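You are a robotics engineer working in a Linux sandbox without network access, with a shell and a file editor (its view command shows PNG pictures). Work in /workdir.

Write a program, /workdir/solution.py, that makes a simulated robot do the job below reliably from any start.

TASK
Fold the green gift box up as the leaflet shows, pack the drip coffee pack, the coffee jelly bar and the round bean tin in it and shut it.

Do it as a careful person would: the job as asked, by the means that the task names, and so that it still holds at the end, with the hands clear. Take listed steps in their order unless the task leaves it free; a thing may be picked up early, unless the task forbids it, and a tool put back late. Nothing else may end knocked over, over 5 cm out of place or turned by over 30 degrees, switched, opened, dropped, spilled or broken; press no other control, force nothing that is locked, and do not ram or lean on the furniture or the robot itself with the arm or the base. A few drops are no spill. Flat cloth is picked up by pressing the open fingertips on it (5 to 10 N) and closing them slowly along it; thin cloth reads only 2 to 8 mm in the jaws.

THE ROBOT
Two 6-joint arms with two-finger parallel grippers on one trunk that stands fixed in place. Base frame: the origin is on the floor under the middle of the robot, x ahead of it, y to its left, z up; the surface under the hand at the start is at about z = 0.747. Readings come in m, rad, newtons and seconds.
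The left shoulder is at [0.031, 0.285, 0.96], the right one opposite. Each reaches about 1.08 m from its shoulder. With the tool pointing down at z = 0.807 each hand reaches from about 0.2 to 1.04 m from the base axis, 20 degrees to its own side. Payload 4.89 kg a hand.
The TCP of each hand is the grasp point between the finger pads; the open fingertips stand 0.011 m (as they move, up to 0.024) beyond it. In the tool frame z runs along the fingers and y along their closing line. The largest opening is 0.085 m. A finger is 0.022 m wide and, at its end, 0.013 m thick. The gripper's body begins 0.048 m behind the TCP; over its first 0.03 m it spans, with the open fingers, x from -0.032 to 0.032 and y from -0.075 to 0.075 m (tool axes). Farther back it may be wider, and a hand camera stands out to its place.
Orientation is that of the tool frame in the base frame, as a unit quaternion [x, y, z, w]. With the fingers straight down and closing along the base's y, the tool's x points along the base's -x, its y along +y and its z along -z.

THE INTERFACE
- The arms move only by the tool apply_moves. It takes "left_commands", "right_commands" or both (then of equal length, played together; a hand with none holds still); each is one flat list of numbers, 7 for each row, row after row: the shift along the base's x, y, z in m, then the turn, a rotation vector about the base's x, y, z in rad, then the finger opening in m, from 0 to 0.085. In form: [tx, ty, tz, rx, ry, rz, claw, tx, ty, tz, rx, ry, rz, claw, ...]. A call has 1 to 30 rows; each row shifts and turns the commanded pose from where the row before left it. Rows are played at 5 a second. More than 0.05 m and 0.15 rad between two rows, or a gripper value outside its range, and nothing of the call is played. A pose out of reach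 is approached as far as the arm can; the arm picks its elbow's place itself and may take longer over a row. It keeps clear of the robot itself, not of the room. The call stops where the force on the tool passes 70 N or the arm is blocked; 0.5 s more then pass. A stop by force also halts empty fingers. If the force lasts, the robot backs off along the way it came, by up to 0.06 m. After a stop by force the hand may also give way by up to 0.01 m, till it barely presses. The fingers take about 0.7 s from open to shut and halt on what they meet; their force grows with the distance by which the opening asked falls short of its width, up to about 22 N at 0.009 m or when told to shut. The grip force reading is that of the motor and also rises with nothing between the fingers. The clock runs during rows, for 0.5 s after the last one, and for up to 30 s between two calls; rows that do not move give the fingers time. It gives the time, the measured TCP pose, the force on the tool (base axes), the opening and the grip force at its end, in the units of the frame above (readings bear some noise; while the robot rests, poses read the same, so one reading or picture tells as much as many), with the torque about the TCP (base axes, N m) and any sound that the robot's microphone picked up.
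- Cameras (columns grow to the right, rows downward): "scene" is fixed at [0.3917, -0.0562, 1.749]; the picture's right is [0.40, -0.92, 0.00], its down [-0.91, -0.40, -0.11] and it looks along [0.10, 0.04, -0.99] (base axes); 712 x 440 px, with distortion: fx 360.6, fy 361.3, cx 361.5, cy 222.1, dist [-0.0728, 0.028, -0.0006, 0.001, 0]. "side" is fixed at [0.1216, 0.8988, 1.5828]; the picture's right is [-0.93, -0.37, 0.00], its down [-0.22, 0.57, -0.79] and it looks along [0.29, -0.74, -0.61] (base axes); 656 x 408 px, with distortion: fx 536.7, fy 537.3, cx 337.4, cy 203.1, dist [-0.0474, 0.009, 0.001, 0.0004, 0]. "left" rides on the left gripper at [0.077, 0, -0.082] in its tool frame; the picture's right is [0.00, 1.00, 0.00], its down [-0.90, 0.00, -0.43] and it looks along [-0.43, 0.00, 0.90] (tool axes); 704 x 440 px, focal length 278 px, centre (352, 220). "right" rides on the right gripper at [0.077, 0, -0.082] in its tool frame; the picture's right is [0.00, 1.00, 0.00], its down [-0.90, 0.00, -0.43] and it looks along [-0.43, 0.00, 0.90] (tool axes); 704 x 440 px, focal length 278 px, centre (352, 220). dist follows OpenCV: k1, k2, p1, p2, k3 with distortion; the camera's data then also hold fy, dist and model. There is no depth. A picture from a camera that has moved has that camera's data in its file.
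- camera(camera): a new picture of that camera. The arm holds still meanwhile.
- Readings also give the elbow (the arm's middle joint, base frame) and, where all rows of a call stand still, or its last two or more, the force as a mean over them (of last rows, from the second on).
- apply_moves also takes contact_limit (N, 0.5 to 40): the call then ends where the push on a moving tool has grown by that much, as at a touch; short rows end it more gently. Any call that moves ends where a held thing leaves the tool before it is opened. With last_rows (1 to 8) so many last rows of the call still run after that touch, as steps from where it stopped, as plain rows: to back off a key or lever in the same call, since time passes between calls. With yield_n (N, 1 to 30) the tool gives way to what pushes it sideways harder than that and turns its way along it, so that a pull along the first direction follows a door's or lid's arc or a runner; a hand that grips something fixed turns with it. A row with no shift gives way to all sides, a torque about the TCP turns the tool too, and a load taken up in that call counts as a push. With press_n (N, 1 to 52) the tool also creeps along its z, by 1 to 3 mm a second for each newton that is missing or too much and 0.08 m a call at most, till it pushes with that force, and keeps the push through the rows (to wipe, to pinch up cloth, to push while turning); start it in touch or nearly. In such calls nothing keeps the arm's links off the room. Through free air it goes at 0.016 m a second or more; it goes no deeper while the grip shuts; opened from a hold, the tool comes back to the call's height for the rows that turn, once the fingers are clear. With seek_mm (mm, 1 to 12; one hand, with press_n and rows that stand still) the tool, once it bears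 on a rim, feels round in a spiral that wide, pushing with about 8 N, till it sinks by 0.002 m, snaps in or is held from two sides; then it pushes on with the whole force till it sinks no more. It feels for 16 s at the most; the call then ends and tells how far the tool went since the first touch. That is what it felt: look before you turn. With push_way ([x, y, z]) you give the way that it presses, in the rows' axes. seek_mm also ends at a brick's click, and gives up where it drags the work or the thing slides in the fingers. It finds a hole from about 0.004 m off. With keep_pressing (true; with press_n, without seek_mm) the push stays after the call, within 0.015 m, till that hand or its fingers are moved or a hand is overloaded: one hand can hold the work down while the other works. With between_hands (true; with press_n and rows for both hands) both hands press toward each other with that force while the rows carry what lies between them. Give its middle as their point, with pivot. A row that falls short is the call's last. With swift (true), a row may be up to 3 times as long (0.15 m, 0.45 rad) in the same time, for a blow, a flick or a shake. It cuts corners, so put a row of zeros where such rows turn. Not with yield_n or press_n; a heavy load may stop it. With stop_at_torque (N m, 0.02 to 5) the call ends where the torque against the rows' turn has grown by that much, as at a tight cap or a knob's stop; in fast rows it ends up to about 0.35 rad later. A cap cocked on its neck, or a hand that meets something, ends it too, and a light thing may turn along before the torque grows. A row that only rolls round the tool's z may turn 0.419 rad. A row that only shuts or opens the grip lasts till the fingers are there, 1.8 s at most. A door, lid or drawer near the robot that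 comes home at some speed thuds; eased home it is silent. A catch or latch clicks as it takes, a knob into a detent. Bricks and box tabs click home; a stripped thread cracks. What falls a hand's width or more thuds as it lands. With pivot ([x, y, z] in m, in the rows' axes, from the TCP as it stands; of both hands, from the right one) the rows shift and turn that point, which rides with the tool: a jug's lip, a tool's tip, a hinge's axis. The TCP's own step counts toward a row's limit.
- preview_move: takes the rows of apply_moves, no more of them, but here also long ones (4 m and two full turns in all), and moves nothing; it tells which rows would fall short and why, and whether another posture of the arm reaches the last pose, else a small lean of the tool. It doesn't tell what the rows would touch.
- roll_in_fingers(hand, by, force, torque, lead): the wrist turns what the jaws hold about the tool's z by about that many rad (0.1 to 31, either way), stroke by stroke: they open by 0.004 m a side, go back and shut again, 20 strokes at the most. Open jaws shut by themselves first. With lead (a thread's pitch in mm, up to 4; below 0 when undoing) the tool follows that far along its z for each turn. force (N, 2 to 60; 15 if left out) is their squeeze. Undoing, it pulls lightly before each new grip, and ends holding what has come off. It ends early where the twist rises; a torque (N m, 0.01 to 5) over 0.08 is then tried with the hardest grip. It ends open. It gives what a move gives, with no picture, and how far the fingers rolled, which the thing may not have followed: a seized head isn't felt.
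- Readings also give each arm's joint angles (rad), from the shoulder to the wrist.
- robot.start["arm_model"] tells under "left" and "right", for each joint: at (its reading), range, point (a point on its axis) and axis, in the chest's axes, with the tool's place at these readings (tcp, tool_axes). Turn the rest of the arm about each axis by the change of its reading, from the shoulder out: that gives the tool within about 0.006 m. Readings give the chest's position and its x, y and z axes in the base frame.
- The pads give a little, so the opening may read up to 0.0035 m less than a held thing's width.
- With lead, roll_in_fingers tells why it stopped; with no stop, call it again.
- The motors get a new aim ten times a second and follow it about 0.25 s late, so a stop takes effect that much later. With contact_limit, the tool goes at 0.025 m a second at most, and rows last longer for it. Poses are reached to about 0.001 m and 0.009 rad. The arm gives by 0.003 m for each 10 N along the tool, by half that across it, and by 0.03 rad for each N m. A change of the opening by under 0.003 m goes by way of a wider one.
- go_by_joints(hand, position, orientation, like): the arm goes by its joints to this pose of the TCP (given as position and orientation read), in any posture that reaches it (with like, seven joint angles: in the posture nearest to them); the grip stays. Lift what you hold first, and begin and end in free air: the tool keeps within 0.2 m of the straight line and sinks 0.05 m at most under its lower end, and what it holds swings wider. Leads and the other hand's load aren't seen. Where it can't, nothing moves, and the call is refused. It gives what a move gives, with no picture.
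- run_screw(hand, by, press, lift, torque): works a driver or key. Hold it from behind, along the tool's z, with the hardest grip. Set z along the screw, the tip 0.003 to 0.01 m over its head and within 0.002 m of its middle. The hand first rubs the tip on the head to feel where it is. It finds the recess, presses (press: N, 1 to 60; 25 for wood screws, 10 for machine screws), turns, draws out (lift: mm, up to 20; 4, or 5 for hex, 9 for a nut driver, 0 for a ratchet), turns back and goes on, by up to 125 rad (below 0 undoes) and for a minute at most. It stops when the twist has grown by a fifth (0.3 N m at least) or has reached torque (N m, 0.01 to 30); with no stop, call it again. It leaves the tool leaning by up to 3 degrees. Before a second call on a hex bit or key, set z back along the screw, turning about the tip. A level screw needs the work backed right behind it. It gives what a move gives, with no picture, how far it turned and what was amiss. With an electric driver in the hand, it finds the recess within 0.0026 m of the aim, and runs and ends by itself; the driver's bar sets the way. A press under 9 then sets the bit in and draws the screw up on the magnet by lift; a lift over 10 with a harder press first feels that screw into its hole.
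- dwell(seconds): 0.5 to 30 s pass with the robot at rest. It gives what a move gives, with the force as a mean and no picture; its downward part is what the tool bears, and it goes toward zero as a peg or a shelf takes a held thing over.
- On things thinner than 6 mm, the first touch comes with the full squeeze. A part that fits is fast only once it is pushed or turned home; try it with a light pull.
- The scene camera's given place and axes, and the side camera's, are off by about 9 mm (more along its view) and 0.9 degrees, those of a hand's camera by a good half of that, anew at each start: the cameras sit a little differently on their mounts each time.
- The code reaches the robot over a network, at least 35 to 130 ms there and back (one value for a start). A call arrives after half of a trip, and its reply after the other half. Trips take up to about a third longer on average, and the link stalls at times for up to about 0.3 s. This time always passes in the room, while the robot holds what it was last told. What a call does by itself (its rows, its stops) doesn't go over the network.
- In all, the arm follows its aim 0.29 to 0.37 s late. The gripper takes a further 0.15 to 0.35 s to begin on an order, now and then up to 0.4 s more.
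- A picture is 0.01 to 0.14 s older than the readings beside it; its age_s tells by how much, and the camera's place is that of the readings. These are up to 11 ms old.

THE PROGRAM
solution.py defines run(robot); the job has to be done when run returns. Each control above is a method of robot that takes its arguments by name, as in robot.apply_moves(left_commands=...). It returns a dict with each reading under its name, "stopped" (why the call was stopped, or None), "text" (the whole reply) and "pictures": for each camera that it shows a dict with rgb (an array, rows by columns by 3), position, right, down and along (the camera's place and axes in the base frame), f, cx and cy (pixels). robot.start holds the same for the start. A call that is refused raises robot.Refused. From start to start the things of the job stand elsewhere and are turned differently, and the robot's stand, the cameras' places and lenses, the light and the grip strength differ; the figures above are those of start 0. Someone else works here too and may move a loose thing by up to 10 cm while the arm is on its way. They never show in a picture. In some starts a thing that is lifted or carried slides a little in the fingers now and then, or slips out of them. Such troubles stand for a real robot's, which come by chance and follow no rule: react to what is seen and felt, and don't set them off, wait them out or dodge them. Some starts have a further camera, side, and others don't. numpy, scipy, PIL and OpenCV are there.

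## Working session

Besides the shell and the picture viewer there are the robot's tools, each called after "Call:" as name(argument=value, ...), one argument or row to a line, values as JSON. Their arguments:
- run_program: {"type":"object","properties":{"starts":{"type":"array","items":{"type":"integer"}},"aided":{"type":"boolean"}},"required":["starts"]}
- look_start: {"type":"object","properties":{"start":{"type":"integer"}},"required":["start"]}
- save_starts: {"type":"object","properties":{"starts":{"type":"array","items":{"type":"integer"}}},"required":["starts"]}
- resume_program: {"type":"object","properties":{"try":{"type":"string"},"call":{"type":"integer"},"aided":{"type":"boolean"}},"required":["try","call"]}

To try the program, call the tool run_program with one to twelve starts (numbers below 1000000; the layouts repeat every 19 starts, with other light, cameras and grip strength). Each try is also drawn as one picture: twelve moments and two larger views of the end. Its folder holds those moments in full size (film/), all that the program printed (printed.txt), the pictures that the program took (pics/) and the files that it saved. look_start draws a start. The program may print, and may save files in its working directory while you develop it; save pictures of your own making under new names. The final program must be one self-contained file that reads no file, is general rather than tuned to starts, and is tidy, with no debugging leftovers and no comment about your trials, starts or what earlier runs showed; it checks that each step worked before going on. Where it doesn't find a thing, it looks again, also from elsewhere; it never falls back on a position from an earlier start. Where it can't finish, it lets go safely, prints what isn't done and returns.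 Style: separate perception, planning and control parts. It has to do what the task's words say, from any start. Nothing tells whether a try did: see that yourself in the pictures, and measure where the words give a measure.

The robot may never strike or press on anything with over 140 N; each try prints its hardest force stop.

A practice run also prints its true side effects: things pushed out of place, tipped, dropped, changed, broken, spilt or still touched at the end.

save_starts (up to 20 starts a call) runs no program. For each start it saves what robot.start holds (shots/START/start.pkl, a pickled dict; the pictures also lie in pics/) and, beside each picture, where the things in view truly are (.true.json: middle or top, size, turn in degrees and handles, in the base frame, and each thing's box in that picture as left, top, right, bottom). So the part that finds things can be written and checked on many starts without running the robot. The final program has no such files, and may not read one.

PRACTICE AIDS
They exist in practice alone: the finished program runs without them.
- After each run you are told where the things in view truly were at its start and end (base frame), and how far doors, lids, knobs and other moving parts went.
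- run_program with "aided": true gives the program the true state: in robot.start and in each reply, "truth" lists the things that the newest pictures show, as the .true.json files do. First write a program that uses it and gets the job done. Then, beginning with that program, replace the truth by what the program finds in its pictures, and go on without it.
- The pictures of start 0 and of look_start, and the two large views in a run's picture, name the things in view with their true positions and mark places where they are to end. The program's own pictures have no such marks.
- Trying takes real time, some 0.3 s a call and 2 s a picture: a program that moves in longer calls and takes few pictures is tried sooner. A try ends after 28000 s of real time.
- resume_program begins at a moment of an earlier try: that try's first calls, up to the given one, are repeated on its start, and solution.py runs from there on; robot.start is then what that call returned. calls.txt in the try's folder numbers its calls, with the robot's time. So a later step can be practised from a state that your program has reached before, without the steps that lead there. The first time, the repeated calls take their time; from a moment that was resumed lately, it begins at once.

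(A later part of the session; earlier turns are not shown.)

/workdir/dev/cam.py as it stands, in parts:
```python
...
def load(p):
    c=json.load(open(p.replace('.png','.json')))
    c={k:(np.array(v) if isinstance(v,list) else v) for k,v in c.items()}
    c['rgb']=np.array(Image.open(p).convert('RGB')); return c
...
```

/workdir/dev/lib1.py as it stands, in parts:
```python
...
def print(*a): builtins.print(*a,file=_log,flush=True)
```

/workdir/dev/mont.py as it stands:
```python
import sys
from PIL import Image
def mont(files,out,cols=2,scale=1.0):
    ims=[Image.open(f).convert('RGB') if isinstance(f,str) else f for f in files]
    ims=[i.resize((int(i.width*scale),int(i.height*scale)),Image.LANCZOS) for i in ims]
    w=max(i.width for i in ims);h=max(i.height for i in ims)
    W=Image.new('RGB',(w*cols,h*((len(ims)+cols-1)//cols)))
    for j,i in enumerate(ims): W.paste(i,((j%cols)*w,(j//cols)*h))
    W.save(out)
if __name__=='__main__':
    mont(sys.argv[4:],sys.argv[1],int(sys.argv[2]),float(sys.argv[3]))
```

```bash
cd /workdir; ls runs/028_start15; for r in 027 028 029 030; do echo "== $r"; cat runs/${r}_start15/solution.py 2>/dev/null | head -30; cat runs/${r}_start15/log.txt | sed 's/left /L/g; s/right /R/g; s/ wall=/=/g; s/  */ /g; s/\[ /[/g; s/ \]/]/g' | cut -c1-150 | head -60; done
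```

```text
calls.txt
film
film.png
log.txt
pics
printed.txt
solution.py
== 027
exec(open('/workdir/dev/steps2.py').read())
def run(robot):
    b=Bot(robot); B=tb(b); L,Rr='left','right'
    go(b,L,pinch_pose(B,L),v=0.1)
    ears(b,Rr); clear_up(b,Rr); let_front(b,L); resync(b,L); grab_front(b,Rr); ears(b,L)
    raise_side(b,L); clear_up(b,L); let_front(b,Rr); grab_front(b,L); raise_side(b,Rr); clear_up(b,Rr)
    go(b,L,pinch_pose(tb(b),L,89),v=0.1)
    square(b,Rr); let_front(b,L); snap(b,'scene'); b.show('let',['front wall','back wall'])
    roll(b,L)
mid t=96.5 R e=[-0.6 -0.8 1.] F=[0. -1. 0.1] box [0.587, 0.046, 0.748] -78.0 0 front=79.9 back=57.0 Rfront ear=80.2 Rback ear=0.1 Rlid wing=0.2
ear t=105.3 R e=[0. 0.2 0.4] F=[0.6 -0.2 0.2] box [0.586, 0.045, 0.748] -79.0 0 front=80.0 back=57.0 Rfront ear=134.8 Rback ear=0.1 Rlid wing=0.2
free t=107.0 R e=[-0.4 -0.1 -0.2] F=[1.2 -0.4 0.1] box [0.586, 0.045, 0.748] -79.0 0 front=80.0 back=57.1 Rfront ear=79.0 Rback ear=0.1 Rlid wing=0.2
mid t=113.4 R e=[-0.4 1.1 0.3] F=[-0.6 -0.4 -0.5] box [0.586, 0.045, 0.752] -79.0 4 front=83.9 back=75.7 Rfront ear=79.0 Rback ear=55.6 Rlid wing=0.2
ear t=122.8 R e=[-0.3 1.3 0.7] F=[0.1 -0.7 -0.3] box [0.586, 0.045, 0.748] -79.0 0 front=80.0 back=60.7 Rfront ear=79.0 Rback ear=141.2 Rlid wing=0.2
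free t=124.7 R e=[-0.4 1.1 -0.7] F=[-0.2 -0.7 0.] box [0.586, 0.045, 0.748] -79.0 0 front=80.0 back=60.1 Rfront ear=79.0 Rback ear=82.5 Rlid wing=0.2
mid t=144.3 L e=[0.1 0.7 0.5] F=[0.1 0.4 0.8] box [0.586, 0.045, 0.748] -79.0 0 front=80.1 back=60.5 Lfront ear=80.9 Lback ear=0.3 Llid wing=0.0
ear t=153.2 L e=[-0.1 0.9 0.1] F=[0.3 0.6 -1.1] box [0.586, 0.046, 0.748] -78.0 0 front=79.8 back=60.5 Lfront ear=135.5 Lback ear=0.3 Llid wing=0.0
free t=154.8 L e=[0.2 0.2 -0.5] F=[-0.8 0.4 0.1] box [0.586, 0.046, 0.748] -78.0 0 front=79.8 back=60.5 Lfront ear=79.6 Lback ear=0.3 Llid wing=0.0
mid t=161.3 L e=[-0.3 0.8 0.3] F=[0. 0.1 -1.1] box [0.585, 0.046, 0.751] -78.0 2 front=82.3 back=75.5 Lfront ear=79.6 Lback ear=57.3 Llid wing=0.0
ear t=170.7 L e=[-0.4 0.6 0.6] F=[-0.2 0. -0.8] box [0.586, 0.045, 0.748] -79.0 0 front=79.8 back=67.8 Lfront ear=79.6 Lback ear=140.0 Llid wing=0.0
free t=172.6 L e=[-0.6 0.8 -0.7] F=[-0.5 0.8 -0.6] box [0.586, 0.046, 0.748] -78.0 0 front=79.8 back=67.8 Lfront ear=79.6 Lback ear=82.3 Llid wing=0.0
tilt t=177.7 L e=[-0.8 0.5 0.6] F=[1.1 -0.6 0.] box [0.587, 0.045, 0.761] -78.0 8 front=79.9 back=65.3 Lfront ear=79.6 Lback ear=82.3 Louter=0.1 Lwall
under t=180.0 L e=[-0.5 1. 0.6] F=[0. -0.1 -0.4] box [0.586, 0.046, 0.748] -78.0 0 front=80.0 back=65.4 Lfront ear=79.5 Lback ear=82.3 Louter=8.9 Lwal
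mid t=181.7 L e=[-1.1 1.2 0.6] F=[-0.2 1.1 0.1] box [0.587, 0.046, 0.748] -79.0 0 front=79.9 back=65.4 Lfront ear=79.5 Lback ear=82.2 Louter=39.4 Lwal
up t=188.8 L e=[-0. 1. 0.7] F=[-0.4 1. -0.6] box [0.586, 0.046, 0.748] -79.0 0 front=79.9 back=65.4 Lfront ear=90.6 Lback ear=90.9 Louter=90.5 Lwall t
free t=190.5 L e=[-0.8 1.1 -0.4] F=[0. -0.1 -0.2] box [0.586, 0.046, 0.748] -78.0 0 front=79.9 back=65.4 Lfront ear=79.6 Lback ear=82.3 Louter=48.6 Lw
tilt t=203.7 R e=[-0.8 0.9 -0.6] F=[-0.3 0.3 0.] box [0.586, 0.047, 0.76] -78.0 8 front=80.0 back=65.5 Rfront ear=78.8 Rback ear=82.3 Router=0.3 Rwall
under t=206.1 R e=[-0.2 0.5 0.3] F=[0.8 0.3 -0.5] box [0.586, 0.046, 0.748] -78.0 0 front=80.3 back=65.5 Rfront ear=78.8 Rback ear=82.3 Router=9.1 Rwa
mid t=207.7 R e=[-0.4 0.8 0.4] F=[-0.1 -0.2 0.6] box [0.586, 0.047, 0.748] -78.0 0 front=80.3 back=65.5 Rfront ear=78.8 Rback ear=82.3 Router=41.2 Rwa
up t=214.8 R e=[0.1 0.3 0.4] F=[0.9 -2.5 -2.] box [0.586, 0.047, 0.749] -78.0 0 front=80.2 back=65.5 Rfront ear=96.3 Rback ear=92.9 Router=91.4 Rwall 
free t=216.5 R e=[-0.2 -0.5 1.5] F=[-0.2 0.1 -0.2] box [0.586, 0.046, 0.748] -78.0 0 front=80.3 back=65.5 Rfront ear=79.0 Rback ear=92.9 Router=49.1 R
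 >> Rhand out of reach, approached as far as the arm can: row 12 (row 12: joint 6 at its end (1 is at the shoulder); short by 0.008 m and 0.105 rad)
 >> Rhand out of reach, approached as far as the arm can: row 1 (row 1: joint 6 at its end (1 is at the shoulder); short by 0.01 m and 0.105 rad)
on t=224.8 R e=[0. 0. 0.] F=[0.2 0.3 -0.2] box [0.586, 0.047, 0.748] -78.0 0 front=89.1 back=65.5 lid=-0.1 Rfront ear=86.2 Rback ear=82.5 Rlid wing=0.
[-0.001 -0.1758 0.1641]
drag t=226.8 R e=[0. 0. 0.] F=[0.1 -0.1 -0.8] box [0.586, 0.047, 0.748] -78.0 0 front=89.1 back=65.5 lid=-0.1 Rfront ear=86.2 Rback ear=82.5 Rlid wing
[-0.0128 -0.1761 0.1526] [-0.02, -0.01, 0.01]
drag t=228.7 R e=[0. 0. 0.] F=[0.3 0.5 -0.1] box [0.586, 0.047, 0.748] -78.0 0 front=89.1 back=65.5 lid=-0.1 Rfront ear=86.2 Rback ear=82.5 Rlid wing=
[-0.0247 -0.1764 0.1417] [0.03, 0.01, -0.02]
drag t=230.6 R e=[0. 0. 0.] F=[-0.5 0.2 0.5] box [0.586, 0.047, 0.748] -78.0 0 front=89.1 back=65.5 lid=-0.1 Rfront ear=86.2 Rback ear=82.5 Rlid wing=
[-0.0372 -0.1764 0.1304] [0.0, 0.0, -0.02]
held t=233.0 R e=[0. 0. 0.] F=[-0.8 0. -0.5] box [0.586, 0.047, 0.748] -78.0 0 front=89.1 back=65.5 lid=-0.1 Rfront ear=86.2 Rback ear=82.5 Rlid wing=
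[-0.0369 -0.1763 0.0913] [-0.03, 0.04, -0.04]
let t=236.9 L e=[0.1 -0.2 1.5] F=[-0.6 -0.8 0.5] R e=[0. 0.3 -14.7] F=[-1.3 -0.2 0.4] box [0.586, 0.047, 0.748] -78.0 0 front=81.4 back=65.5
c t=244.4 L e=[-0.4 1.9 0.4] F=[0.7 1.1 1.6] box [0.61, -0.03, 0.748] -75.0 0 front=76.6 back=65.5 Lfront ear=79.6 Lback ear=82.1 Louter=38.5 Lwall to
d t=246.2 L e=[0.3 2. 0.9] F=[-0.3 1. 1.7] box [0.614, -0.047, 0.748] -75.0 0 front=75.7 back=65.5 Lfront ear=79.5 Lback ear=82.0 Louter=20.5 Lwall to
e t=247.3 L e=[-0.2 1.5 0.4] F=[-0.6 1.6 0.6] box [0.614, -0.047, 0.748] -75.0 0 front=75.7 back=65.5 Lfront ear=79.5 Lback ear=82.0 Louter=5.6 Lwall 
f t=248.8 L e=[-0.6 -0.3 4.7] F=[-2.6 -1.4 9.4] box [0.614, -0.047, 0.748] -75.0 0 front=75.7 back=65.5 Lfront ear=79.5 Lback ear=82.0 Louter=-0.1 Lwa
0.021
g t=250.1 L e=[-0.5 -0.6 7.9] F=[-5.1 -0.7 17.5] box [0.614, -0.047, 0.748] -75.0 0 front=75.7 back=65.5 Lfront ear=79.5 Lback ear=82.0 Louter=-0.1 Lw
0.0116
h t=251.5 L e=[-1.1 0.1 7.4] F=[-6.3 1.1 17.] box [0.614, -0.047, 0.748] -75.0 0 front=75.7 back=65.5 Lfront ear=79.5 Lback ear=82.0 Louter=-0.1 Lwall
0.0071
shut t=253.9 L e=[-0.8 -0.4 7.3] F=[-4.5 -0.2 16.8] box [0.614, -0.047, 0.748] -75.0 0 front=75.7 back=65.5 Lfront ear=79.5 Lback ear=82.0 Louter=-0.1
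0.0036
end t=257.0 L e=[0.7 1.8 -0.] F=[0.1 -0.2 -0.6] box [0.613, -0.033, 0.752] -78.0 4 front=75.7 back=65.5 Lfront ear=79.5 Lback ear=82.0 Louter=-0.1 Lwa
== 028
exec(open('/workdir/dev/steps2.py').read())
def run(robot):
    b=Bot(robot); B=tb(b); L,Rr='left','right'
    go(b,L,pinch_pose(tb(b),L,89),v=0.1)
    square(b,Rr); let_front(b,L); snap(b,'scene'); b.show('let',['front wall','back wall'])
    roll(b,L)
on 229 R e[0 0 0] F[0 0 4] y -78.0 0 fw=89 bw=64 rfe=86 rbe=82 rlw=0
[0.0338 -0.0905 0.0546]
drag 231 R e[0 0 0] F[0 1 4] y -78.0 0 fw=89 bw=64 rfe=86 rbe=83 rlw=-5
[0.0219 -0.09 0.056] [0.08, -0.23, 0.01]
drag 233 R e[0 0 0] F[2 0 6] y -78.0 0 fw=89 bw=64 rfe=86 rbe=86 rlw=-10
[0.0098 -0.0899 0.0554] [0.1, -0.27, -0.03]
drag 234 R e[0 0 0] F[0 1 4] y -79.0 0 fw=89 bw=64 rfe=86 rbe=89 rlw=-7
[-0.0025 -0.0902 0.0552] [0.01, -0.1, 0.03]
held 237 R e[0 0 0] F[0 0 11] y -79.0 0 fw=89 bw=64 rfe=86 rbe=89 rlw=-6
[-0.0024 -0.0901 0.0547] [0.07, -0.07, 0.0]
let 241 L e[0 -1 0] F[0 0 0] R e[1 0 0] F[-1 -2 13] y -79.0 0 fw=89 bw=86
c 248 L e[-1 0 1] F[0 0 0] y -78.0 0 fw=90 bw=86 lfe=90 lbe=90 low=90 lwt=87 liw=15 llw=0
d 250 L e[0 1 0] F[0 0 1] y -78.0 0 fw=90 bw=86 lfe=90 lbe=89 low=89 lwt=101 liw=25 llw=0
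e 251 L e[-1 0 1] F[0 0 1] y -78.0 0 fw=90 bw=86 lfe=90 lbe=90 low=90 lwt=104 liw=45 llw=0
f 253 L e[-1 0 1] F[-1 -1 2] y -78.0 0 fw=90 bw=86 lfe=90 lbe=90 low=90 lwt=103 liw=59 llw=0
0.0204
g 254 L e[0 -2 4] F[1 -2 9] y -78.0 0 fw=90 bw=86 lfe=90 lbe=89 low=89 lwt=92 liw=76 llw=0
0.0169
STOP stopped in row 4 (Lhand): the held thing Lthe tool; the commanded pose is now the measured one
 >> stopped in row 4 (Lhand): the held thing Lthe tool; the commanded pose is now the measured one
h 256 L e[0 0 0] F[1 -1 0] y -78.0 0 fw=90 bw=86 lfe=90 lbe=90 low=90 lwt=86 liw=94 llw=0
0.0071
shut 258 L e[0 0 0] F[1 -1 0] y -78.0 0 fw=90 bw=86 lfe=90 lbe=90 low=90 lwt=87 liw=94 llw=0
0.0067
end 261 L e[1 1 0] F[1 1 1] y -78.0 0 fw=91 bw=87 lfe=90 lbe=90 low=90 lwt=87 liw=92 llw=0
== 029
exec(open('/workdir/dev/steps3.py').read())
def run(robot):
    b=Bot(robot); B=tb(b); L,Rr='left','right'
    go(b,Rr,b.cmd[Rr].sh([0,0,0.05])); resync(b,Rr); go(b,Rr,[b.cmd[Rr].sh(B.d(-0.03,-0.03,0.06)),park(b,B,Rr)])
    grab_front(b,L,89); roll(b,Rr); print(b.r.keys()); go(b,Rr,park(b,B,Rr)); let_front(b,L); go(b,L,park(b,B,L))
    pack(b,L,'drip coffee pack',0.052,0.015,0.050); pack(b,L,'coffee jelly bar',0.032,-0.03,-0.060); pack(b,Rr,'round bean tin',0.055,-0.01,depth=0.012)
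    wing(b,L); wing(b,Rr,True); enter(b); shut(b)
c 280 R e[-1 0 0] F[0 0 1] y -78.0 0 fw=89 bw=84 rfe=90 rbe=90 row=90 rwt=87 riw=16 rlw=-1
d 282 R e[0 0 0] F[-1 0 1] y -78.0 0 fw=89 bw=84 rfe=90 rbe=90 row=90 rwt=92 riw=36 rlw=-1
e 283 R e[-1 0 1] F[0 1 1] y -78.0 0 fw=89 bw=84 rfe=90 rbe=90 row=90 rwt=94 riw=55 rlw=-1
f 285 R e[-1 0 1] F[0 0 0] y -78.0 0 fw=89 bw=84 rfe=90 rbe=90 row=90 rwt=96 riw=69 rlw=-1
0.0195
g 286 R e[-1 2 4] F[-3 2 8] y -78.0 0 fw=89 bw=84 rfe=90 rbe=89 row=89 rwt=85 riw=85 rlw=-1
0.0146
STOP stopped in row 4 (Rhand): the held thing Lthe tool; the commanded pose is now the measured one
 >> stopped in row 4 (Rhand): the held thing Lthe tool; the commanded pose is now the measured one
h 288 R e[0 0 0] F[0 0 0] y -78.0 0 fw=89 bw=84 rfe=90 rbe=90 row=90 rwt=81 riw=98 rlw=-1
0.0076
shut 290 R e[0 0 0] F[1 0 0] y -78.0 0 fw=89 bw=84 rfe=90 rbe=90 row=90 rwt=83 riw=97 rlw=-1
0.0064
end 293 R e[-1 0 1] F[0 0 0] y -78.0 0 fw=89 bw=84 rfe=90 rbe=90 row=90 rwt=83 riw=96 rlw=-1
dict_keys(['stopped', 'text', 't', 'left_position', 'left_orientation', 'left_force', 'left_moment', 'left_width', 'left_grasp_force', 'left_joint ang
drip coffee pack [0.085, 0.052, 0.022] 0.0512
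[0.1 0.2 -0.3]
[0.0006 0.0142 0.0045]
drip coffee pack [0.0029 0.0506 0.013] -182.35828505931764
coffee jelly bar [0.09, 0.032, 0.02] 0.0317
[0.4 -0.2 -0.5]
[-0.0014 -0.0294 0.0063]
coffee jelly bar [-0.0035 -0.0596 0.012] -183.05078488340956
round bean tin [0.055, 0.055, 0.022] 0.055
[0.6 0.4 -0.4]
[0.0005 -0.0113 0.0196]
round bean tin [-0.0004 -0.0112 0.013] 9.708651237133381
0.0021
wing 379 L e[0 0 0] F[0 1 1] R e[0 1 0] F[1 -3 0] y -77.0 0 bw=85 lid=0 tf=-0 llw=108 rlw=-1
free 386 L e[0 1 0] F[0 0 0] R e[-1 -1 0] F[0 -1 1] y -77.0 0 bw=84 lid=1 tf=0 llw=61 rlw=-1
0.0021
wing 403 L e[0 1 0] F[0 1 0] R e[0 0 0] F[0 -2 0] y -78.0 0 bw=85 lid=0 tf=1 llw=61 rlw=110
STOP stopped in row 14 (Lhand): the arm was blocked (forearm on something outside); the commanded pose is now the measured one
 >> the Lforearm leant on something, up to 82 N
 >> hardest press of base, trunk or arm so far: 43 N
 >> stopped in row 14 (Lhand): the arm was blocked (forearm on something outside); the commanded pose is now the measured one
tuck 413 L e[0 0 0] F[0 1 0] R e[0 1 0] F[0 1 1] y -78.0 1 bw=90 lid=6 tf=85 llw=61 rlw=61
 >> the Lforearm leant on something, up to 23 N
 >> hardest press of base, trunk or arm so far: 43 N
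 >> hardest press of base, trunk or arm so far: 43 N
 >> hardest press of base, trunk or arm so far: 43 N
free 420 L e[0 0 -1] F[0 0 0] R e[0 1 0] F[0 0 0] y -77.0 0 bw=91 lid=2 tf=47 llw=61 rlw=61
 >> hardest press of base, trunk or arm so far: 43 N
 >> hardest press of base, trunk or arm so far: 43 N
in 426 L e[1 1 -1] F[-1 3 0] R e[1 0 0] F[2 -3 -1] y -77.0 0 bw=91 lid=2 tf=47 llw=112 rlw=120
 >> hardest press of base, trunk or arm so far: 43 N
32 428 L e[1 1 0] F[0 1 0] R e[0 1 0] F[1 -1 0] y -77.0 0 bw=91 lid=2 tf=47 llw=96 rlw=99
 >> hardest press of base, trunk or arm so far: 43 N
48 434 L e[1 0 0] F[0 -1 0] R e[0 1 0] F[0 0 0] y -77.0 0 bw=91 lid=2 tf=47 llw=62 rlw=64
 >> hardest press of base, trunk or arm so far: 43 N
free 436 L e[1 1 -1] F[0 1 0] R e[0 0 0] F[1 0 1] y -77.0 0 bw=91 lid=2 tf=47 llw=62 rlw=64
 >> hardest press of base, trunk or arm so far: 43 N
 >> hardest press of base, trunk or arm so far: 43 N
 >> heard: click, click, click, click
 >> hardest press of base, trunk or arm so far: 43 N
48 446 L e[1 0 0] F[0 1 1] R e[0 1 1] F[1 0 2] y -102.0 0 bw=91 lid=19 tf=130 llw=60 rlw=63
 >> hardest press of base, trunk or arm so far: 43 N
69 448 L e[2 0 0] F[0 0 -1] R e[0 0 1] F[1 0 1] y -112.0 0 bw=91 lid=12 tf=67 llw=60 rlw=63
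 >> hardest press of base, trunk or arm so far: 43 N
 >> hardest press of base, trunk or arm so far: 43 N
== 030
exec(open('/workdir/dev/steps4.py').read())
def run(robot):
    b=Bot(robot); home(b); wings(b); snap(b,'left','right')
 >> heard: click, click
home8 370 L e[0 0 0] F[-1 0 7] y -78.0 0 lwt=88 rwt=83 liw=91 riw=96
[0.0007 0.0883 0.068]
home16 372 L e[0 0 0] F[-4 1 16] y -78.0 0 lwt=88 rwt=83 liw=91 riw=96
[0.0008 0.0878 0.0678]
home25 374 L e[0 0 0] F[-3 -1 25] y -78.0 0 lwt=88 rwt=83 liw=91 riw=96
[0.0009 0.0877 0.0678]
 >> heard: click, click
home8 378 R e[0 0 0] F[-2 0 8] y -78.0 0 lwt=88 rwt=88 liw=91 riw=91
[0.0013 -0.0882 0.068]
home16 380 R e[0 0 0] F[-3 -1 17] y -78.0 0 lwt=88 rwt=88 liw=91 riw=91
[0.0014 -0.0878 0.0679]
home25 382 R e[0 0 0] F[-3 -1 26] y -78.0 0 lwt=88 rwt=88 liw=91 riw=91
[0.0015 -0.0876 0.0678]
free 386 L e[0 0 -1] F[0 0 0] R e[0 0 0] F[0 0 -1] y -78.0 0 lwt=88 rwt=88 liw=91 riw=91
```

```bash
mkdir -p /workdir/src; cd /workdir/src
cat > 00_head.py <<'E'
"""Fold the green gift box as its leaflet shows, pack the three coffee goods in it and shut it.

The file has six parts: geometry, models of the things, perception, planning, control and the job.
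Lengths are in m and angles in degrees. The box's own frame lies on the table under the middle of
its floor: u points to the lid, v to the left and z up.
"""
import itertools
from dataclasses import dataclass, field, replace

import cv2
import numpy as np
from scipy.spatial.transform import Rotation

# ======================================================================================
# Geometry
# ======================================================================================

TABLE = 0.747
TIP = 0.024                     # the shut fingertips stand this far beyond the TCP
U, V, Z = np.eye(3)
HANDS = ("left", "right")
SIDE = {"left": 1, "right": -1}
OTHER = {"left": "right", "right": "left"}


def vec(*parts):
    return np.array(parts, float)


def unit(way):
    return np.asarray(way, float) / np.linalg.norm(way)


def sin(angle):
    return np.sin(np.radians(angle))


def cos(angle):
    return np.cos(np.radians(angle))


def wrap(angle, period=360):
    return (angle + period / 2) % period - period / 2


def turn(axis, angle):
    return Rotation.from_rotvec(unit(axis) * np.radians(angle))


def facing(fingers, camera):
    """The tool's orientation with its fingers along one way and its camera toward another."""
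    z = unit(fingers)
    x = unit(camera - z * np.dot(camera, z))
    return Rotation.from_matrix(np.column_stack([x, np.cross(z, x), z]))


DOWN = facing(-Z, -U)


def finger_length(width):
    """How far the fingertips stand beyond the TCP at this opening."""
    return float(np.interp(width, [0.02, 0.04, 0.06, 0.085], [TIP, 0.0225, 0.019, 0.011]))


@dataclass(frozen=True)
class Pose:
    """A hand: the place of its fingertips if they were shut, its orientation and its opening."""
    tip: np.ndarray
    rot: Rotation
    width: float = 0.0

    @property
    def tcp(self):
        return self.tip - self.rot.apply(TIP * Z)

    @property
    def heading(self):
        """The turn about the vertical, counted from the pose DOWN."""
        x, y, z, w = (self.rot * DOWN.inv()).as_quat()
        return wrap(2 * np.degrees(np.arctan2(z, w)))

    def shifted(self, shift):
        return replace(self, tip=self.tip + shift)

    def opened(self, width):
        return replace(self, width=width)

    def turned(self, rotation, centre):
        return Pose(centre + rotation.apply(self.tip - centre), rotation * self.rot, self.width)

    def toward(self, goal, share):
        swing = Rotation.from_rotvec((goal.rot * self.rot.inv()).as_rotvec() * share)
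        return Pose(self.tip + (goal.tip - self.tip) * share, swing * self.rot, goal.width)


E
cat > 10_model.py <<'E'
# ======================================================================================
# Models of the things
# ======================================================================================

HALF_CARD = 0.00075
FLOOR_U, FLOOR_V = 0.056, 0.0905        # the floor's creases
EAR_V = 0.0885                          # the ears' creases
FRONT_U = 0.1195                        # the front wall's free edge
LID_U, TUCK_U = 0.12, 0.23              # the creases of the lid and the tuck flap
WING_V = 0.0825                         # the wings' creases
RIM = 0.068                             # the height of the finished side walls


def mirrored(outline, along_u=1, along_v=1):
    return [(u * along_u, v * along_v) for u, v in outline]


def both_sides(outline):
    return outline + mirrored(outline, 1, -1)[::-1]


def strip(start, end, half_start, half_end):
    return [(-half_start, start), (half_start, start), (half_end, end), (-half_end, end)]


def cut_pattern():
    """The blank. Panel name -> (parent, a point on its crease, the crease's axis, its outline)."""
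    ear = [(0.058, EAR_V), (0.058, 0.135), (0.061, 0.1385), (0.103, 0.1385), (0.1185, 0.113), (0.1185, EAR_V)]
    wing = [(0.1225, WING_V), (0.125, 0.096), (0.134, 0.110), (0.148, 0.122), (0.166, 0.134), (0.206, 0.134),
            (0.227, WING_V)]
    front = [(-FLOOR_U, EAR_V), (-FRONT_U, EAR_V), (-FRONT_U, 0.011), (-0.111, 0.007)]
    tuck = [(TUCK_U, 0.076), (0.267, 0.076), (0.277, 0.073), (0.284, 0.066), (0.2865, 0.056)]
    panels = {
        "floor": (None, 0 * U, U, both_sides([(-FLOOR_U, FLOOR_V), (FLOOR_U, FLOOR_V)])),
        "front": ("floor", -FLOOR_U * U, V, both_sides(front)),
        "back": ("floor", FLOOR_U * U, -V, both_sides([(FLOOR_U, EAR_V), (LID_U, EAR_V)])),
        "lid": ("back", LID_U * U, -V, both_sides([(LID_U, WING_V), (TUCK_U, WING_V)])),
        "tuck": ("lid", TUCK_U * U, -V, both_sides(tuck)),
    }
    for side, s in SIDE.items():
        for name, parent, crease, outline in (
                ("front ear", "front", EAR_V, mirrored(ear, -1)),
                ("back ear", "back", EAR_V, ear),
                ("wing", "lid", WING_V, wing),
                ("outer", "floor", FLOOR_V, strip(FLOOR_V, 0.1545, 0.0545, 0.0545)),
                ("bridge", f"{side} outer", 0.1545, strip(0.1545, 0.1595, 0.052, 0.052)),
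                ("inner", f"{side} bridge", 0.1595, strip(0.1595, 0.2205, 0.052, 0.0505))):
            panels[f"{side} {name}"] = (parent, s * crease * V, s * U, mirrored(outline, 1, s))
    return {name: (*joint, np.array([(u, v, 0) for u, v in outline])) for name, (*joint, outline) in panels.items()}


PANELS = cut_pattern()
PLACE = ("x", "y", "yaw")


def turn_matrix(axis, angle):
    return cv2.Rodrigues(axis * np.radians(angle))[0]


@dataclass(frozen=True)
class Placed:
    """A frame that lies on the table."""
    x: float = 0.0
    y: float = 0.0
    yaw: float = 0.0

    @property
    def centre(self):
        return vec(self.x, self.y, TABLE)

    def way(self, *parts):
        return turn_matrix(Z, self.yaw) @ vec(*parts)

    def point(self, *parts):
        return self.centre + self.way(*parts)

    def local(self, points):
        return (points - self.centre) @ turn_matrix(Z, self.yaw)

    def hand(self, point, rot, width=0.0, finger=None):
        """The pose that has the fingertips at a point of this frame: the middle between them, or
        the inner edge of the one that lies on the side `finger`."""
        tip = np.asarray(point, float)
        if finger is not None:
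            closing = rot.apply(V)
            tip = tip - closing * np.sign(closing @ finger) * width / 2
        tip = tip + rot.apply(Z) * (TIP - finger_length(width))
        return Pose(self.point(*tip), turn(Z, self.yaw) * rot, width)

    def value(self, name):
        return getattr(self, name)

    def changed(self, values):
        return replace(self, **values)


@dataclass(frozen=True)
class Box(Placed):
    """The box with the angle of each fold; a fold that is not named lies flat."""
    folds: dict = field(default_factory=dict)

    def value(self, name):
        return getattr(self, name) if name in PLACE else self.folds.get(name, 0.0)

    def changed(self, values):
        place = {name: value for name, value in values.items() if name in PLACE}
        folds = {name: value for name, value in values.items() if name not in PLACE}
        return replace(self, **place, folds={**self.folds, **folds})

    def frames(self):
        """Panel name -> the rotation and shift that take it from the flat blank to its place."""
        frames = {None: (np.eye(3), HALF_CARD * Z)}
        for name, (parent, crease, axis, _) in PANELS.items():
            rot, shift = frames[parent]
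            fold = turn_matrix(axis, self.value(name))
            frames[name] = (rot @ fold, rot @ (crease - fold @ crease) + shift)
        return frames

    def faces(self, eye=None):
        """The panels' outlines in the base frame; with `eye`, those of the sides seen from there."""
        frames, yaw, faces = self.frames(), turn_matrix(Z, self.yaw), []
        for name, (*_, outline) in PANELS.items():
            rot, shift = yaw @ frames[name][0], yaw @ frames[name][1] + self.centre
            corners = outline @ rot.T + shift
            if eye is not None:
                corners = corners + rot[:, 2] * HALF_CARD * np.sign(rot[:, 2] @ (eye - corners[0]))
            faces.append(corners)
        return faces


@dataclass(frozen=True)
class Kind:
    """One of the goods: its size, and the colours that it is known by."""
    name: str
    length: float
    width: float
    height: float
    mark: str
    body: str

    @property
    def is_round(self):
        return self.length == self.width


DRIP = Kind("drip coffee pack", 0.085, 0.052, 0.022, "blue", "pale")
JELLY = Kind("coffee jelly bar", 0.090, 0.032, 0.020, "red", "red")
TIN = Kind("round bean tin", 0.055, 0.055, 0.022, "gold", "dark")
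GOODS = (DRIP, JELLY, TIN)


@dataclass(frozen=True)
class Good(Placed):
    """One of the goods, with its length along its own u."""
    kind: Kind = None

    def faces(self, eye=None):
        if self.kind.is_round:
            outline = [(cos(angle), sin(angle), 0) for angle in range(0, 360, 30)]
        else:
            outline = [(1, 1, 0), (-1, 1, 0), (-1, -1, 0), (1, -1, 0)]
        foot = (np.array(outline) * vec(self.kind.length, self.kind.width, 0) / 2) @ turn_matrix(Z, self.yaw).T
        foot = foot + self.centre
        top = foot + self.kind.height * Z
        return [top] + [np.array([foot[i - 1], foot[i], top[i], top[i - 1]]) for i in range(len(foot))]


E
cat > 20_vision.py <<'E'
# ======================================================================================
# Perception
# ======================================================================================

CELL = 0.005
GRID_X, GRID_Y = np.meshgrid(np.arange(0.1, 1.3, CELL), np.arange(-0.8, 0.9, CELL), indexing="ij")
MOUNT_SPREAD = {True: vec(*[0.008] * 3, *[0.004] * 3), False: vec(*[0.014] * 3, *[0.008] * 3)}


def sort_colours(rgb):
    """Colour name -> which pixels have it. Ratios of the channels are used, so shade does no harm."""
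    red, green, blue = np.moveaxis(cv2.GaussianBlur(rgb.astype(np.float32), (0, 0), 0.7) + 4, 2, 0)
    greenish, warm = np.log(green / red), np.log(green / blue)
    grey = (np.abs(greenish) < 0.16) & (np.abs(warm) < 0.19)
    return {
        "card": (greenish > 0.17) & (warm > 0.08) & (green > 24),
        "wood": (greenish < -0.06) & (greenish > -0.55) & (warm > 0.19) & (warm < 0.72) & (red > 45),
        "red": (greenish < -0.62) & (warm < 0.45) & (red > 45),
        "blue": (greenish > 0.2) & (warm < -0.22) & (blue > 60),
        "gold": (greenish > -0.5) & (greenish < 0) & (warm > 0.75) & (red > 60),
        "pale": grey & (green > 85),
        "dark": (np.abs(greenish) < 0.17) & (np.abs(warm) < 0.3) & (green < 100),
    }


class View:
    """One picture without its lens distortion. `mount` is the camera's error: a turn and a shift."""

    def __init__(self, name, picture, mount):
        self.name, self.mount = name, mount
        self.focus = vec(picture["f"], picture.get("fy", picture["f"]))
        self.middle = vec(picture["cx"], picture["cy"])
        self.eye = np.asarray(picture["position"], float)
        self.axes = np.array([picture["right"], picture["down"], picture["along"]], float)
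        rgb = np.ascontiguousarray(picture["rgb"], np.uint8)
        if picture.get("dist") is not None:
            lens = np.column_stack([np.diag([*self.focus, 0])[:, :2], [*self.middle, 1]])
            rgb = cv2.undistort(rgb, lens, np.asarray(picture["dist"], float))
        self.size = rgb.shape[:2]
        self.colours = sort_colours(rgb)
        red, green = rgb[..., 0].astype(np.float32), rgb[..., 1].astype(np.float32)
        self.greenness = (green - red) / (green + red + 8)

    def project(self, points, mount=None):
        """The pixels of these points; those behind the lens land far outside the picture."""
        mount = self.mount if mount is None else mount
        seen = (points - self.eye) @ (cv2.Rodrigues(mount[:3])[0] @ self.axes).T + mount[3:]
        return seen[..., :2] / np.maximum(seen[..., 2:], 0.005) * self.focus + self.middle

    def is_clear_of(self, thing):
        """Whether all of the thing lies in front of the lens."""
        return ((np.vstack(thing.faces()) - self.eye) @ self.axes[2]).min() > 0.03

    def silhouette(self, thing):
        faces, mask = thing.faces(self.eye), np.zeros(self.size, np.uint8)
        corners = np.round(self.project(np.vstack(faces)) * 16).astype(np.int32)
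        for outline in np.split(corners, np.cumsum([len(face) for face in faces])[:-1]):
            cv2.fillPoly(mask, [outline], 1, cv2.LINE_8, 4)
        return mask

    def from_above(self, mask, height=0.0):
        """A mask of this picture laid out on the grid, at a height over the table."""
        pixels = self.project(np.dstack([GRID_X, GRID_Y, np.full_like(GRID_X, TABLE + height)]))
        return sample(mask.astype(np.float32), pixels)


def sample(image, pixels):
    return cv2.remap(image, np.clip(pixels, -9, 9999).astype(np.float32), None, cv2.INTER_LINEAR)


class Evidence:
    """Scores a thing's silhouette: its own colours count for it, the background's against it."""

    def __init__(self, views, own, background):
        self.views = views
        self.weights = [sum(view.colours[name].astype(np.float32) for name in own)
                        - sum(view.colours[name].astype(np.float32) for name in background) for view in views]

    def score(self, thing):
        total = 0.0
        for view, weight in zip(self.views, self.weights):
            mask = view.silhouette(thing)
            left, top, wide, high = cv2.boundingRect(mask)
            area = np.s_[top:top + high, left:left + wide]
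            total += float((weight[area] * mask[area]).sum())
        return total

    def best(self, things):
        return max(things, key=self.score)

    def climb(self, thing, names, steps):
        """Changes the named values, in steps of so many mm or half degrees, while the score rises."""
        score = self.score(thing)
        for step in steps:
            for _ in range(12):
                before = score
                for name, sign in itertools.product(names, (1, -1)):
                    change = sign * step * (0.001 if name in "xy" else 0.5 if name == "yaw" else 1.0)
                    trial = thing.changed({name: thing.value(name) + change})
                    trial_score = self.score(trial)
                    if trial_score > score:
                        thing, score = trial, trial_score
                if score == before:
                    break
        return thing


def outline_samples():
    """Points round all panels: for each the two corners that it lies between, and its share of the way."""
    samples, first = [], 0
    for *_, outline in PANELS.values():
        for i in range(len(outline)):
            j = (i + 1) % len(outline)
            count = int(np.linalg.norm(outline[j] - outline[i]) / 0.005)
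            samples += [(first + i, first + j, (k + 0.5) / count) for k in range(count)]
        first += len(outline)
    start, end, share = np.array(samples).T
    return start.astype(int), end.astype(int), share[:, None]


OUTLINE = outline_samples()


class Contour:
    """Where the card ends and the table begins in one view, sought within `reach` pixels of a box's outline."""

    def __init__(self, view, box, reach):
        self.view = view
        start, end, share = OUTLINE
        corners = view.project(np.vstack(box.faces(view.eye)))
        pixels = corners[start] * (1 - share) + corners[end] * share
        along = corners[end] - corners[start]
        normals = along[:, ::-1] * vec(1, -1) / (np.linalg.norm(along, axis=1, keepdims=True) + 1e-9)

        def across(image, offsets):
            return sample(image.astype(np.float32), pixels[:, None] + normals[:, None] * offsets[..., None])

        covered = across(view.silhouette(box), vec(-3, 3)) > 0.5
        normals = normals * np.where(covered[:, 1:], -1, 1)
        offsets = np.arange(-reach - 3.0, reach + 4)
        card, wood = (across(view.colours[name], offsets) > 0.5 for name in ("card", "wood"))
        edge = card[:, :-6] & card[:, 1:-5] & wood[:, 5:-1] & wood[:, 6:]
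        nearest = offsets[3:-3][np.argmin(np.where(edge, np.abs(offsets[3:-3]), 99), axis=1)]
        for _ in range(2):
            profile = across(view.greenness, nearest[:, None] + np.linspace(-2.5, 2.5, 11))
            inside = (profile - profile[:, -1:]) / np.maximum(profile[:, :1] - profile[:, -1:], 0.05)
            nearest = nearest + (np.clip(inside, 0, 1).sum(axis=1) - 0.5) * 0.5 - 2.5
        outer = covered[:, 0] != covered[:, 1]
        self.used = outer & edge.any(axis=1)
        self.expected = int((outer & (card | wood)[:, [reach, reach + 6]].all(axis=1)).sum())
        self.normals = normals[self.used]
        self.pixels = (pixels + normals * nearest[:, None])[self.used]

    def misfit(self, box, mount):
        start, end, share = (part[self.used] for part in OUTLINE)
        corners = np.vstack(box.faces(self.view.eye))
        pixels = self.view.project(corners[start] * (1 - share) + corners[end] * share, mount)
        return ((pixels - self.pixels) * self.normals).sum(axis=1)


def fit_outline(views, box, spreads, reaches, mounts=None):
    """Fits a box's outline to the edges of the card in the views, by robust least squares.

    `spreads` tells which of the box's values may change, and how far they are likely to. The cameras'
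    `mounts`, if given, are fitted too, in place. Returns the box, the share of its outline that lies on
    an edge, and how uncertain its place is.
    """
    names, cameras = list(spreads), list(mounts or {})
    spread = np.concatenate([list(spreads.values())] + [MOUNT_SPREAD[name in HANDS] for name in cameras])
    prior = np.concatenate([[box.value(name) for name in names], np.zeros(6 * len(cameras))])
    state = np.concatenate([prior[:len(names)]] + [mounts[name] for name in cameras])

    def unpack(values):
        return box.changed(dict(zip(names, values))), dict(zip(cameras, values[len(names):].reshape(-1, 6)))

    def misfit(values):
        trial, trial_mounts = unpack(values)
        return np.concatenate([contour.misfit(trial, trial_mounts.get(contour.view.name)) for contour in contours])

    for reach in reaches:
        contours = [Contour(view, unpack(state)[0], reach) for view in views]
        error = misfit(state)
        slopes = np.column_stack([(misfit(state + step) - error) * 1e3 for step in np.diag(spread) * 1e-3])
        step = np.zeros(len(state))
        for _ in range(4):
            weighted = slopes.T / (1 + ((error + slopes @ step) / (0.25 * reach)) ** 2)
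            normal = weighted @ slopes + np.eye(len(state))
            step = -np.linalg.solve(normal, weighted @ error + (state - prior) / spread)
        state = state + step * spread
        for name, mount in unpack(state)[1].items():
            mounts[name][:] = mount
    agreement = (np.abs(misfit(state)) < 1.5).sum() / max(sum(contour.expected for contour in contours), 40)
    doubt = np.sqrt(np.diag(np.linalg.inv(normal))) * spread
    return unpack(state)[0], agreement, float(np.linalg.norm(doubt[:3] * vec(1, 1, 0.002)))


def find_blank(views):
    """The flat blank's rough place, by matching its shape to the card seen from above; or None."""
    card = np.sum([view.from_above(view.colours["card"]) for view in views], axis=0)
    wood = np.sum([view.from_above(view.colours["wood"]) for view in views], axis=0)
    half = int(0.3 / CELL)
    votes = np.pad((card - wood) / np.maximum(card + wood, 1), half)
    best, blank = 0.55, None
    for yaw in range(-180, 180, 4):
        shape = np.zeros((2 * half + 1, 2 * half + 1), np.float32)
        for face in Box(yaw=yaw).faces():
            cv2.fillPoly(shape, [np.round(face[:, 1::-1] / CELL + half).astype(np.int32)], 1.0)
        match = cv2.matchTemplate(votes, shape, cv2.TM_CCORR) / shape.sum()
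        cell = np.unravel_index(np.argmax(match), match.shape)
        if match[cell] > best:
            best, blank = match[cell], Box(GRID_X[cell], GRID_Y[cell], yaw)
    return blank


def disc(radius):
    cells = 2 * int(round(radius / CELL)) + 1
    return cv2.getStructuringElement(cv2.MORPH_ELLIPSE, (cells, cells))


def local_share(layer, radius):
    return cv2.filter2D(layer, -1, disc(radius) / disc(radius).sum())


def fit_good(views, guess):
    """The good fitted near a guess, and how well its colours and its outline match there (0 to 1)."""
    kind = guess.kind
    evidence = Evidence(views, {kind.mark, kind.body}, ("wood", "card"))
    names = PLACE[:2] if kind.is_round else PLACE
    good = evidence.climb(guess, PLACE[:2], (8,))
    if not kind.is_round:
        good = evidence.best(replace(good, yaw=yaw) for yaw in range(-90, 90, 15))
    good = evidence.climb(good, names, (8, 4, 2, 1, 0.5))
    quality = 0.0
    for view in views:
        mask = view.silhouette(good)
        ring = cv2.dilate(mask, np.ones((11, 11))) > cv2.dilate(mask, np.ones((5, 5)))
        if mask.sum() > 80:
            inside, table = mask > 0, view.colours["wood"] | view.colours["card"]
            marked = min(1.0, view.colours[kind.mark][inside].mean() / 0.06)
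            coloured = min(1.0, (view.colours[kind.mark] | view.colours[kind.body])[inside].mean() / 0.5)
            quality = max(quality, marked * coloured * (1 - table[inside].mean()) ** 2 * table[ring].mean())
    return good, quality


def find_good(views, kind, region):
    """The good of this kind within a region of the grid, or None."""
    likely = np.zeros_like(GRID_X, np.float32)
    for view in views:
        mark, body, table = (view.from_above(mask, kind.height) for mask in (
            view.colours[kind.mark], view.colours[kind.mark] | view.colours[kind.body],
            view.colours["wood"] | view.colours["card"]))
        likely += np.minimum(local_share(mark, 0.035), 0.05) * local_share(body, 0.02) * local_share(table, 0.08)
    likely, found = likely * region, []
    while len(found) < 3 and likely.max() > 0.003:
        cell = np.unravel_index(np.argmax(likely), likely.shape)
        found.append(fit_good(views, Good(GRID_X[cell], GRID_Y[cell], 0.0, kind)))
        likely[np.hypot(GRID_X - GRID_X[cell], GRID_Y - GRID_Y[cell]) < 0.07] = 0
    good, quality = max(found, key=lambda pair: pair[1], default=(None, 0.0))
    return good if quality > 0.35 else None


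def find_table(views, blank):
    """The cells of the grid that are table top, bare or with small things on it, round the blank."""
    bare = np.any([view.from_above(view.colours["wood"]) > 0.5 for view in views], axis=0).astype(np.uint8)
    bare = cv2.morphologyEx(bare, cv2.MORPH_OPEN, disc(0.015))
    near = np.hypot(GRID_X - blank.x, GRID_Y - blank.y) < 0.3
    front = np.percentile([GRID_X[:, 0][row > 0].min() for row in (bare * near).T if row.any()], 15)
    covered = footprint(blank, 0.01) & (GRID_X >= front)
    top = cv2.morphologyEx(bare | covered, cv2.MORPH_CLOSE, disc(0.045))
    _, labels = cv2.connectedComponents(top)
    return labels == np.bincount(labels[covered]).argmax()


def footprint(thing, margin):
    """The cells of the grid under a thing or within a margin of it."""
    mask = np.zeros(GRID_X.shape, np.uint8)
    for face in thing.faces():
        cells = (face[:, 1::-1] - vec(GRID_Y[0, 0], GRID_X[0, 0])) / CELL
        cv2.fillPoly(mask, [np.round(cells).astype(np.int32)], 1)
    return cv2.dilate(mask, disc(margin)) > 0


E
cat > /workdir/dev/t_shots.py <<'E'
import sys,json,glob,pickle,time
sys.path.insert(0,'/workdir/dev')
for f in ('00_head','10_model','20_vision'): exec(open(f'/workdir/src/{f}.py').read())
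from PIL import Image
ims=[]
for s in map(int,sys.argv[1:]) if len(sys.argv)>1 else range(19):
    T={t['name']:t for f in glob.glob(f'/workdir/shots/{s}/pics/*.true.json') for t in json.load(open(f))['things']}
    st=pickle.load(open(f'/workdir/shots/{s}/start.pkl','rb'))
    t0=time.time()
    mounts={n:np.zeros(6) for n in st['pictures']}
    views=[View(n,p,mounts[n]) for n,p in st['pictures'].items()]
    b=find_blank(views); t=T['green gift box']
    if b is None: print(s,'no blank'); continue
    b,ag,db=fit_outline(views,b,dict(x=.03,y=.03,yaw=5),(14,10,8,5,3,3,3),mounts)
    t1=time.time()
    tab=find_table(views,b)
    out=f"{s} e=({(b.x-t['centre'][0])*1e3:.0f},{(b.y-t['centre'][1])*1e3:.0f},{wrap(b.yaw-t['yaw']-90):.1f}) ag {ag:.2f} db {db*1e3:.1f}"
    im=np.dstack([tab*120,tab*120+footprint(b,0)*100,tab*120]).astype(np.uint8)
    for k in GOODS:
        g=find_good(views,k,tab); t=T[k.name]
        out+=f" | none" if g is None else f" | {(g.x-t['centre'][0])*1e3:.0f},{(g.y-t['centre'][1])*1e3:.0f},{0 if k.is_round else wrap(g.yaw-t['yaw'],180):.0f} q{fit_good(views,g)[1]:.2f}"
        if g is not None: im[footprint(g,0)]=(255,0,0)
    print(out,f'{t1-t0:.1f} {time.time()-t1:.1f}s'); ims.append(Image.fromarray(im[::-1,::-1]))
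from mont import mont
mont(ims,'/workdir/dev/m.png',5,0.8)
E
cd /workdir; python3 dev/t_shots.py
```

```text
0 e=(-0,-3,0.1) ag 0.94 db 3.9 | 0,-6,0 q0.93 | 2,-5,0 q0.94 | -2,-2,0 q0.48 1.3 1.6s
1 e=(0,-5,-0.3) ag 0.99 db 3.8 | 2,-4,1 q0.94 | 2,-6,2 q0.78 | -1,-2,0 q0.47 1.3 1.7s
2 e=(3,-1,0.4) ag 0.97 db 3.8 | 5,-3,2 q0.97 | 4,-4,-1 q0.97 | 3,2,0 q0.50 1.4 1.7s
3 e=(-1,-4,-0.2) ag 0.99 db 3.8 | 1,-6,1 q0.95 | -0,-5,2 q0.80 | -4,-4,0 q0.67 1.3 1.9s
4 e=(-2,-3,-0.5) ag 0.96 db 3.8 | 1,-4,0 q0.88 | -2,-3,1 q0.78 | -5,-1,0 q0.43 1.4 1.5s
5 e=(3,3,0.6) ag 0.97 db 4.1 | 5,3,1 q0.94 | 4,4,-3 q0.88 | none 1.3 1.6s
6 e=(-2,-1,0.4) ag 0.99 db 3.9 | 0,-1,0 q0.92 | -3,-4,0 q0.88 | none 1.3 1.8s
7 e=(-2,-2,-0.3) ag 0.99 db 3.8 | 2,-3,0 q0.96 | 1,-3,0 q0.81 | -2,4,0 q0.56 1.3 1.5s
8 e=(-4,-2,0.3) ag 0.98 db 3.9 | -1,-2,2 q0.93 | -3,-3,-1 q0.79 | none 1.3 1.6s
9 e=(4,2,0.3) ag 1.00 db 4.0 | 2,1,4 q0.71 | 3,-1,0 q0.96 | none 1.3 1.6s
10 e=(4,0,-1.0) ag 0.96 db 3.8 | 8,0,1 q0.92 | 7,-2,-0 q0.80 | 1,1,0 q0.35 1.3 1.6s
11 e=(1,-0,0.6) ag 0.95 db 3.9 | -2,0,2 q0.96 | 0,-2,3 q0.86 | 3,3,0 q0.49 1.3 1.7s
12 e=(-2,-3,-0.2) ag 0.98 db 3.8 | -1,-4,-0 q0.88 | 0,-6,1 q0.70 | none 1.3 1.6s
13 e=(4,1,0.2) ag 0.98 db 3.8 | 5,0,0 q0.91 | 3,1,2 q0.93 | none 1.3 1.5s
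14 e=(-1,2,0.0) ag 0.98 db 3.8 | 1,1,1 q0.96 | 0,4,2 q0.88 | none 1.3 1.5s
15 e=(-2,2,-0.7) ag 0.95 db 3.8 | 1,1,-0 q0.99 | 4,2,-20 q0.95 | -6,5,0 q0.58 1.3 1.8s
16 e=(0,-3,-0.2) ag 1.01 db 3.9 | 2,-3,-0 q0.97 | 0,-6,-0 q0.82 | -3,-2,0 q0.82 1.3 1.7s
17 e=(-1,1,0.5) ag 0.98 db 3.8 | -1,-1,2 q0.91 | 2,2,2 q0.70 | none 1.3 1.7s
18 e=(1,-1,-1.0) ag 0.95 db 3.9 | 4,-2,1 q0.94 | 4,-1,-0 q0.97 | none 1.4 1.6s
```

```bash
cd /workdir; cat > /tmp/t.py <<'E'
import sys,json,glob,pickle,time
sys.path.insert(0,'/workdir/dev')
for f in ('00_head','10_model','20_vision'): exec(open(f'/workdir/src/{f}.py').read())
from PIL import Image
ims=[]
for s in (0,4,5,6,8,9,10,12,13,14,16,17):
    T={t['name']:t for f in glob.glob(f'/workdir/shots/{s}/pics/*.true.json') for t in json.load(open(f))['things']}
    st=pickle.load(open(f'/workdir/shots/{s}/start.pkl','rb'))
    p=st['pictures']['right']; v=View('right',p,np.zeros(6)); u,w=v.project(np.array(T[TIN.name]['centre'])).astype(int)
    if not(45<u<660 and 45<w<395): continue
    a=np.s_[w-45:w+45,u-45:u+45]; c=np.zeros((*v.size,3),np.uint8)
    for n,col in dict(card=(0,160,0),wood=(150,100,50),red=(255,0,0),blue=(0,0,255),gold=(255,255,0),dark=(90,90,90),pale=(255,255,255)).items(): c[v.colours[n]]=col
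    ims+=[Image.fromarray(p['rgb'][a]),Image.fromarray(c[a])]
    print(s,p['rgb'][w-3:w+3,u-14:u-10].reshape(-1,3).mean(0).round(),np.median(p['rgb'][v.colours['wood']],axis=0),np.median(p['rgb'][a][v.colours['gold'][a]],axis=0))
from mont import mont
mont(ims,'/workdir/dev/m2.png',8,1.6)
E
python3 /tmp/t.py
```

```text
0 [98. 91. 67.] [174. 130.  89.] [181. 146.  62.]
4 [163. 154. 103.] [192. 149. 101.] [119.  74.  24.]
5 [53. 53. 51.] [182. 140.  98.] [125.5  82.   22. ]
6 [69. 57. 35.] [161. 119.  80.] [107.  66.  20.]
8 [80. 74. 55.] [151. 113.  77.] [90. 54. 10.]
9 [136. 106.  59.] [181. 141.  98.] [109.5  65.5  12. ]
10 [88. 81. 63.] [161. 120.  81.] [158. 123.  53.]
12 [53. 55. 50.] [179. 139.  95.] [108.5  68.5  18. ]
13 [80. 69. 42.] [168. 130.  87.] [134.  98.  32.]
14 [64. 64. 54.] [167. 133.  96.] [96. 58. 14.]
16 [69. 69. 59.] [183. 143.  98.] [109.  74.  22.]
17 [54. 54. 50.] [177. 132.  89.] [108.  68.  19.]
```

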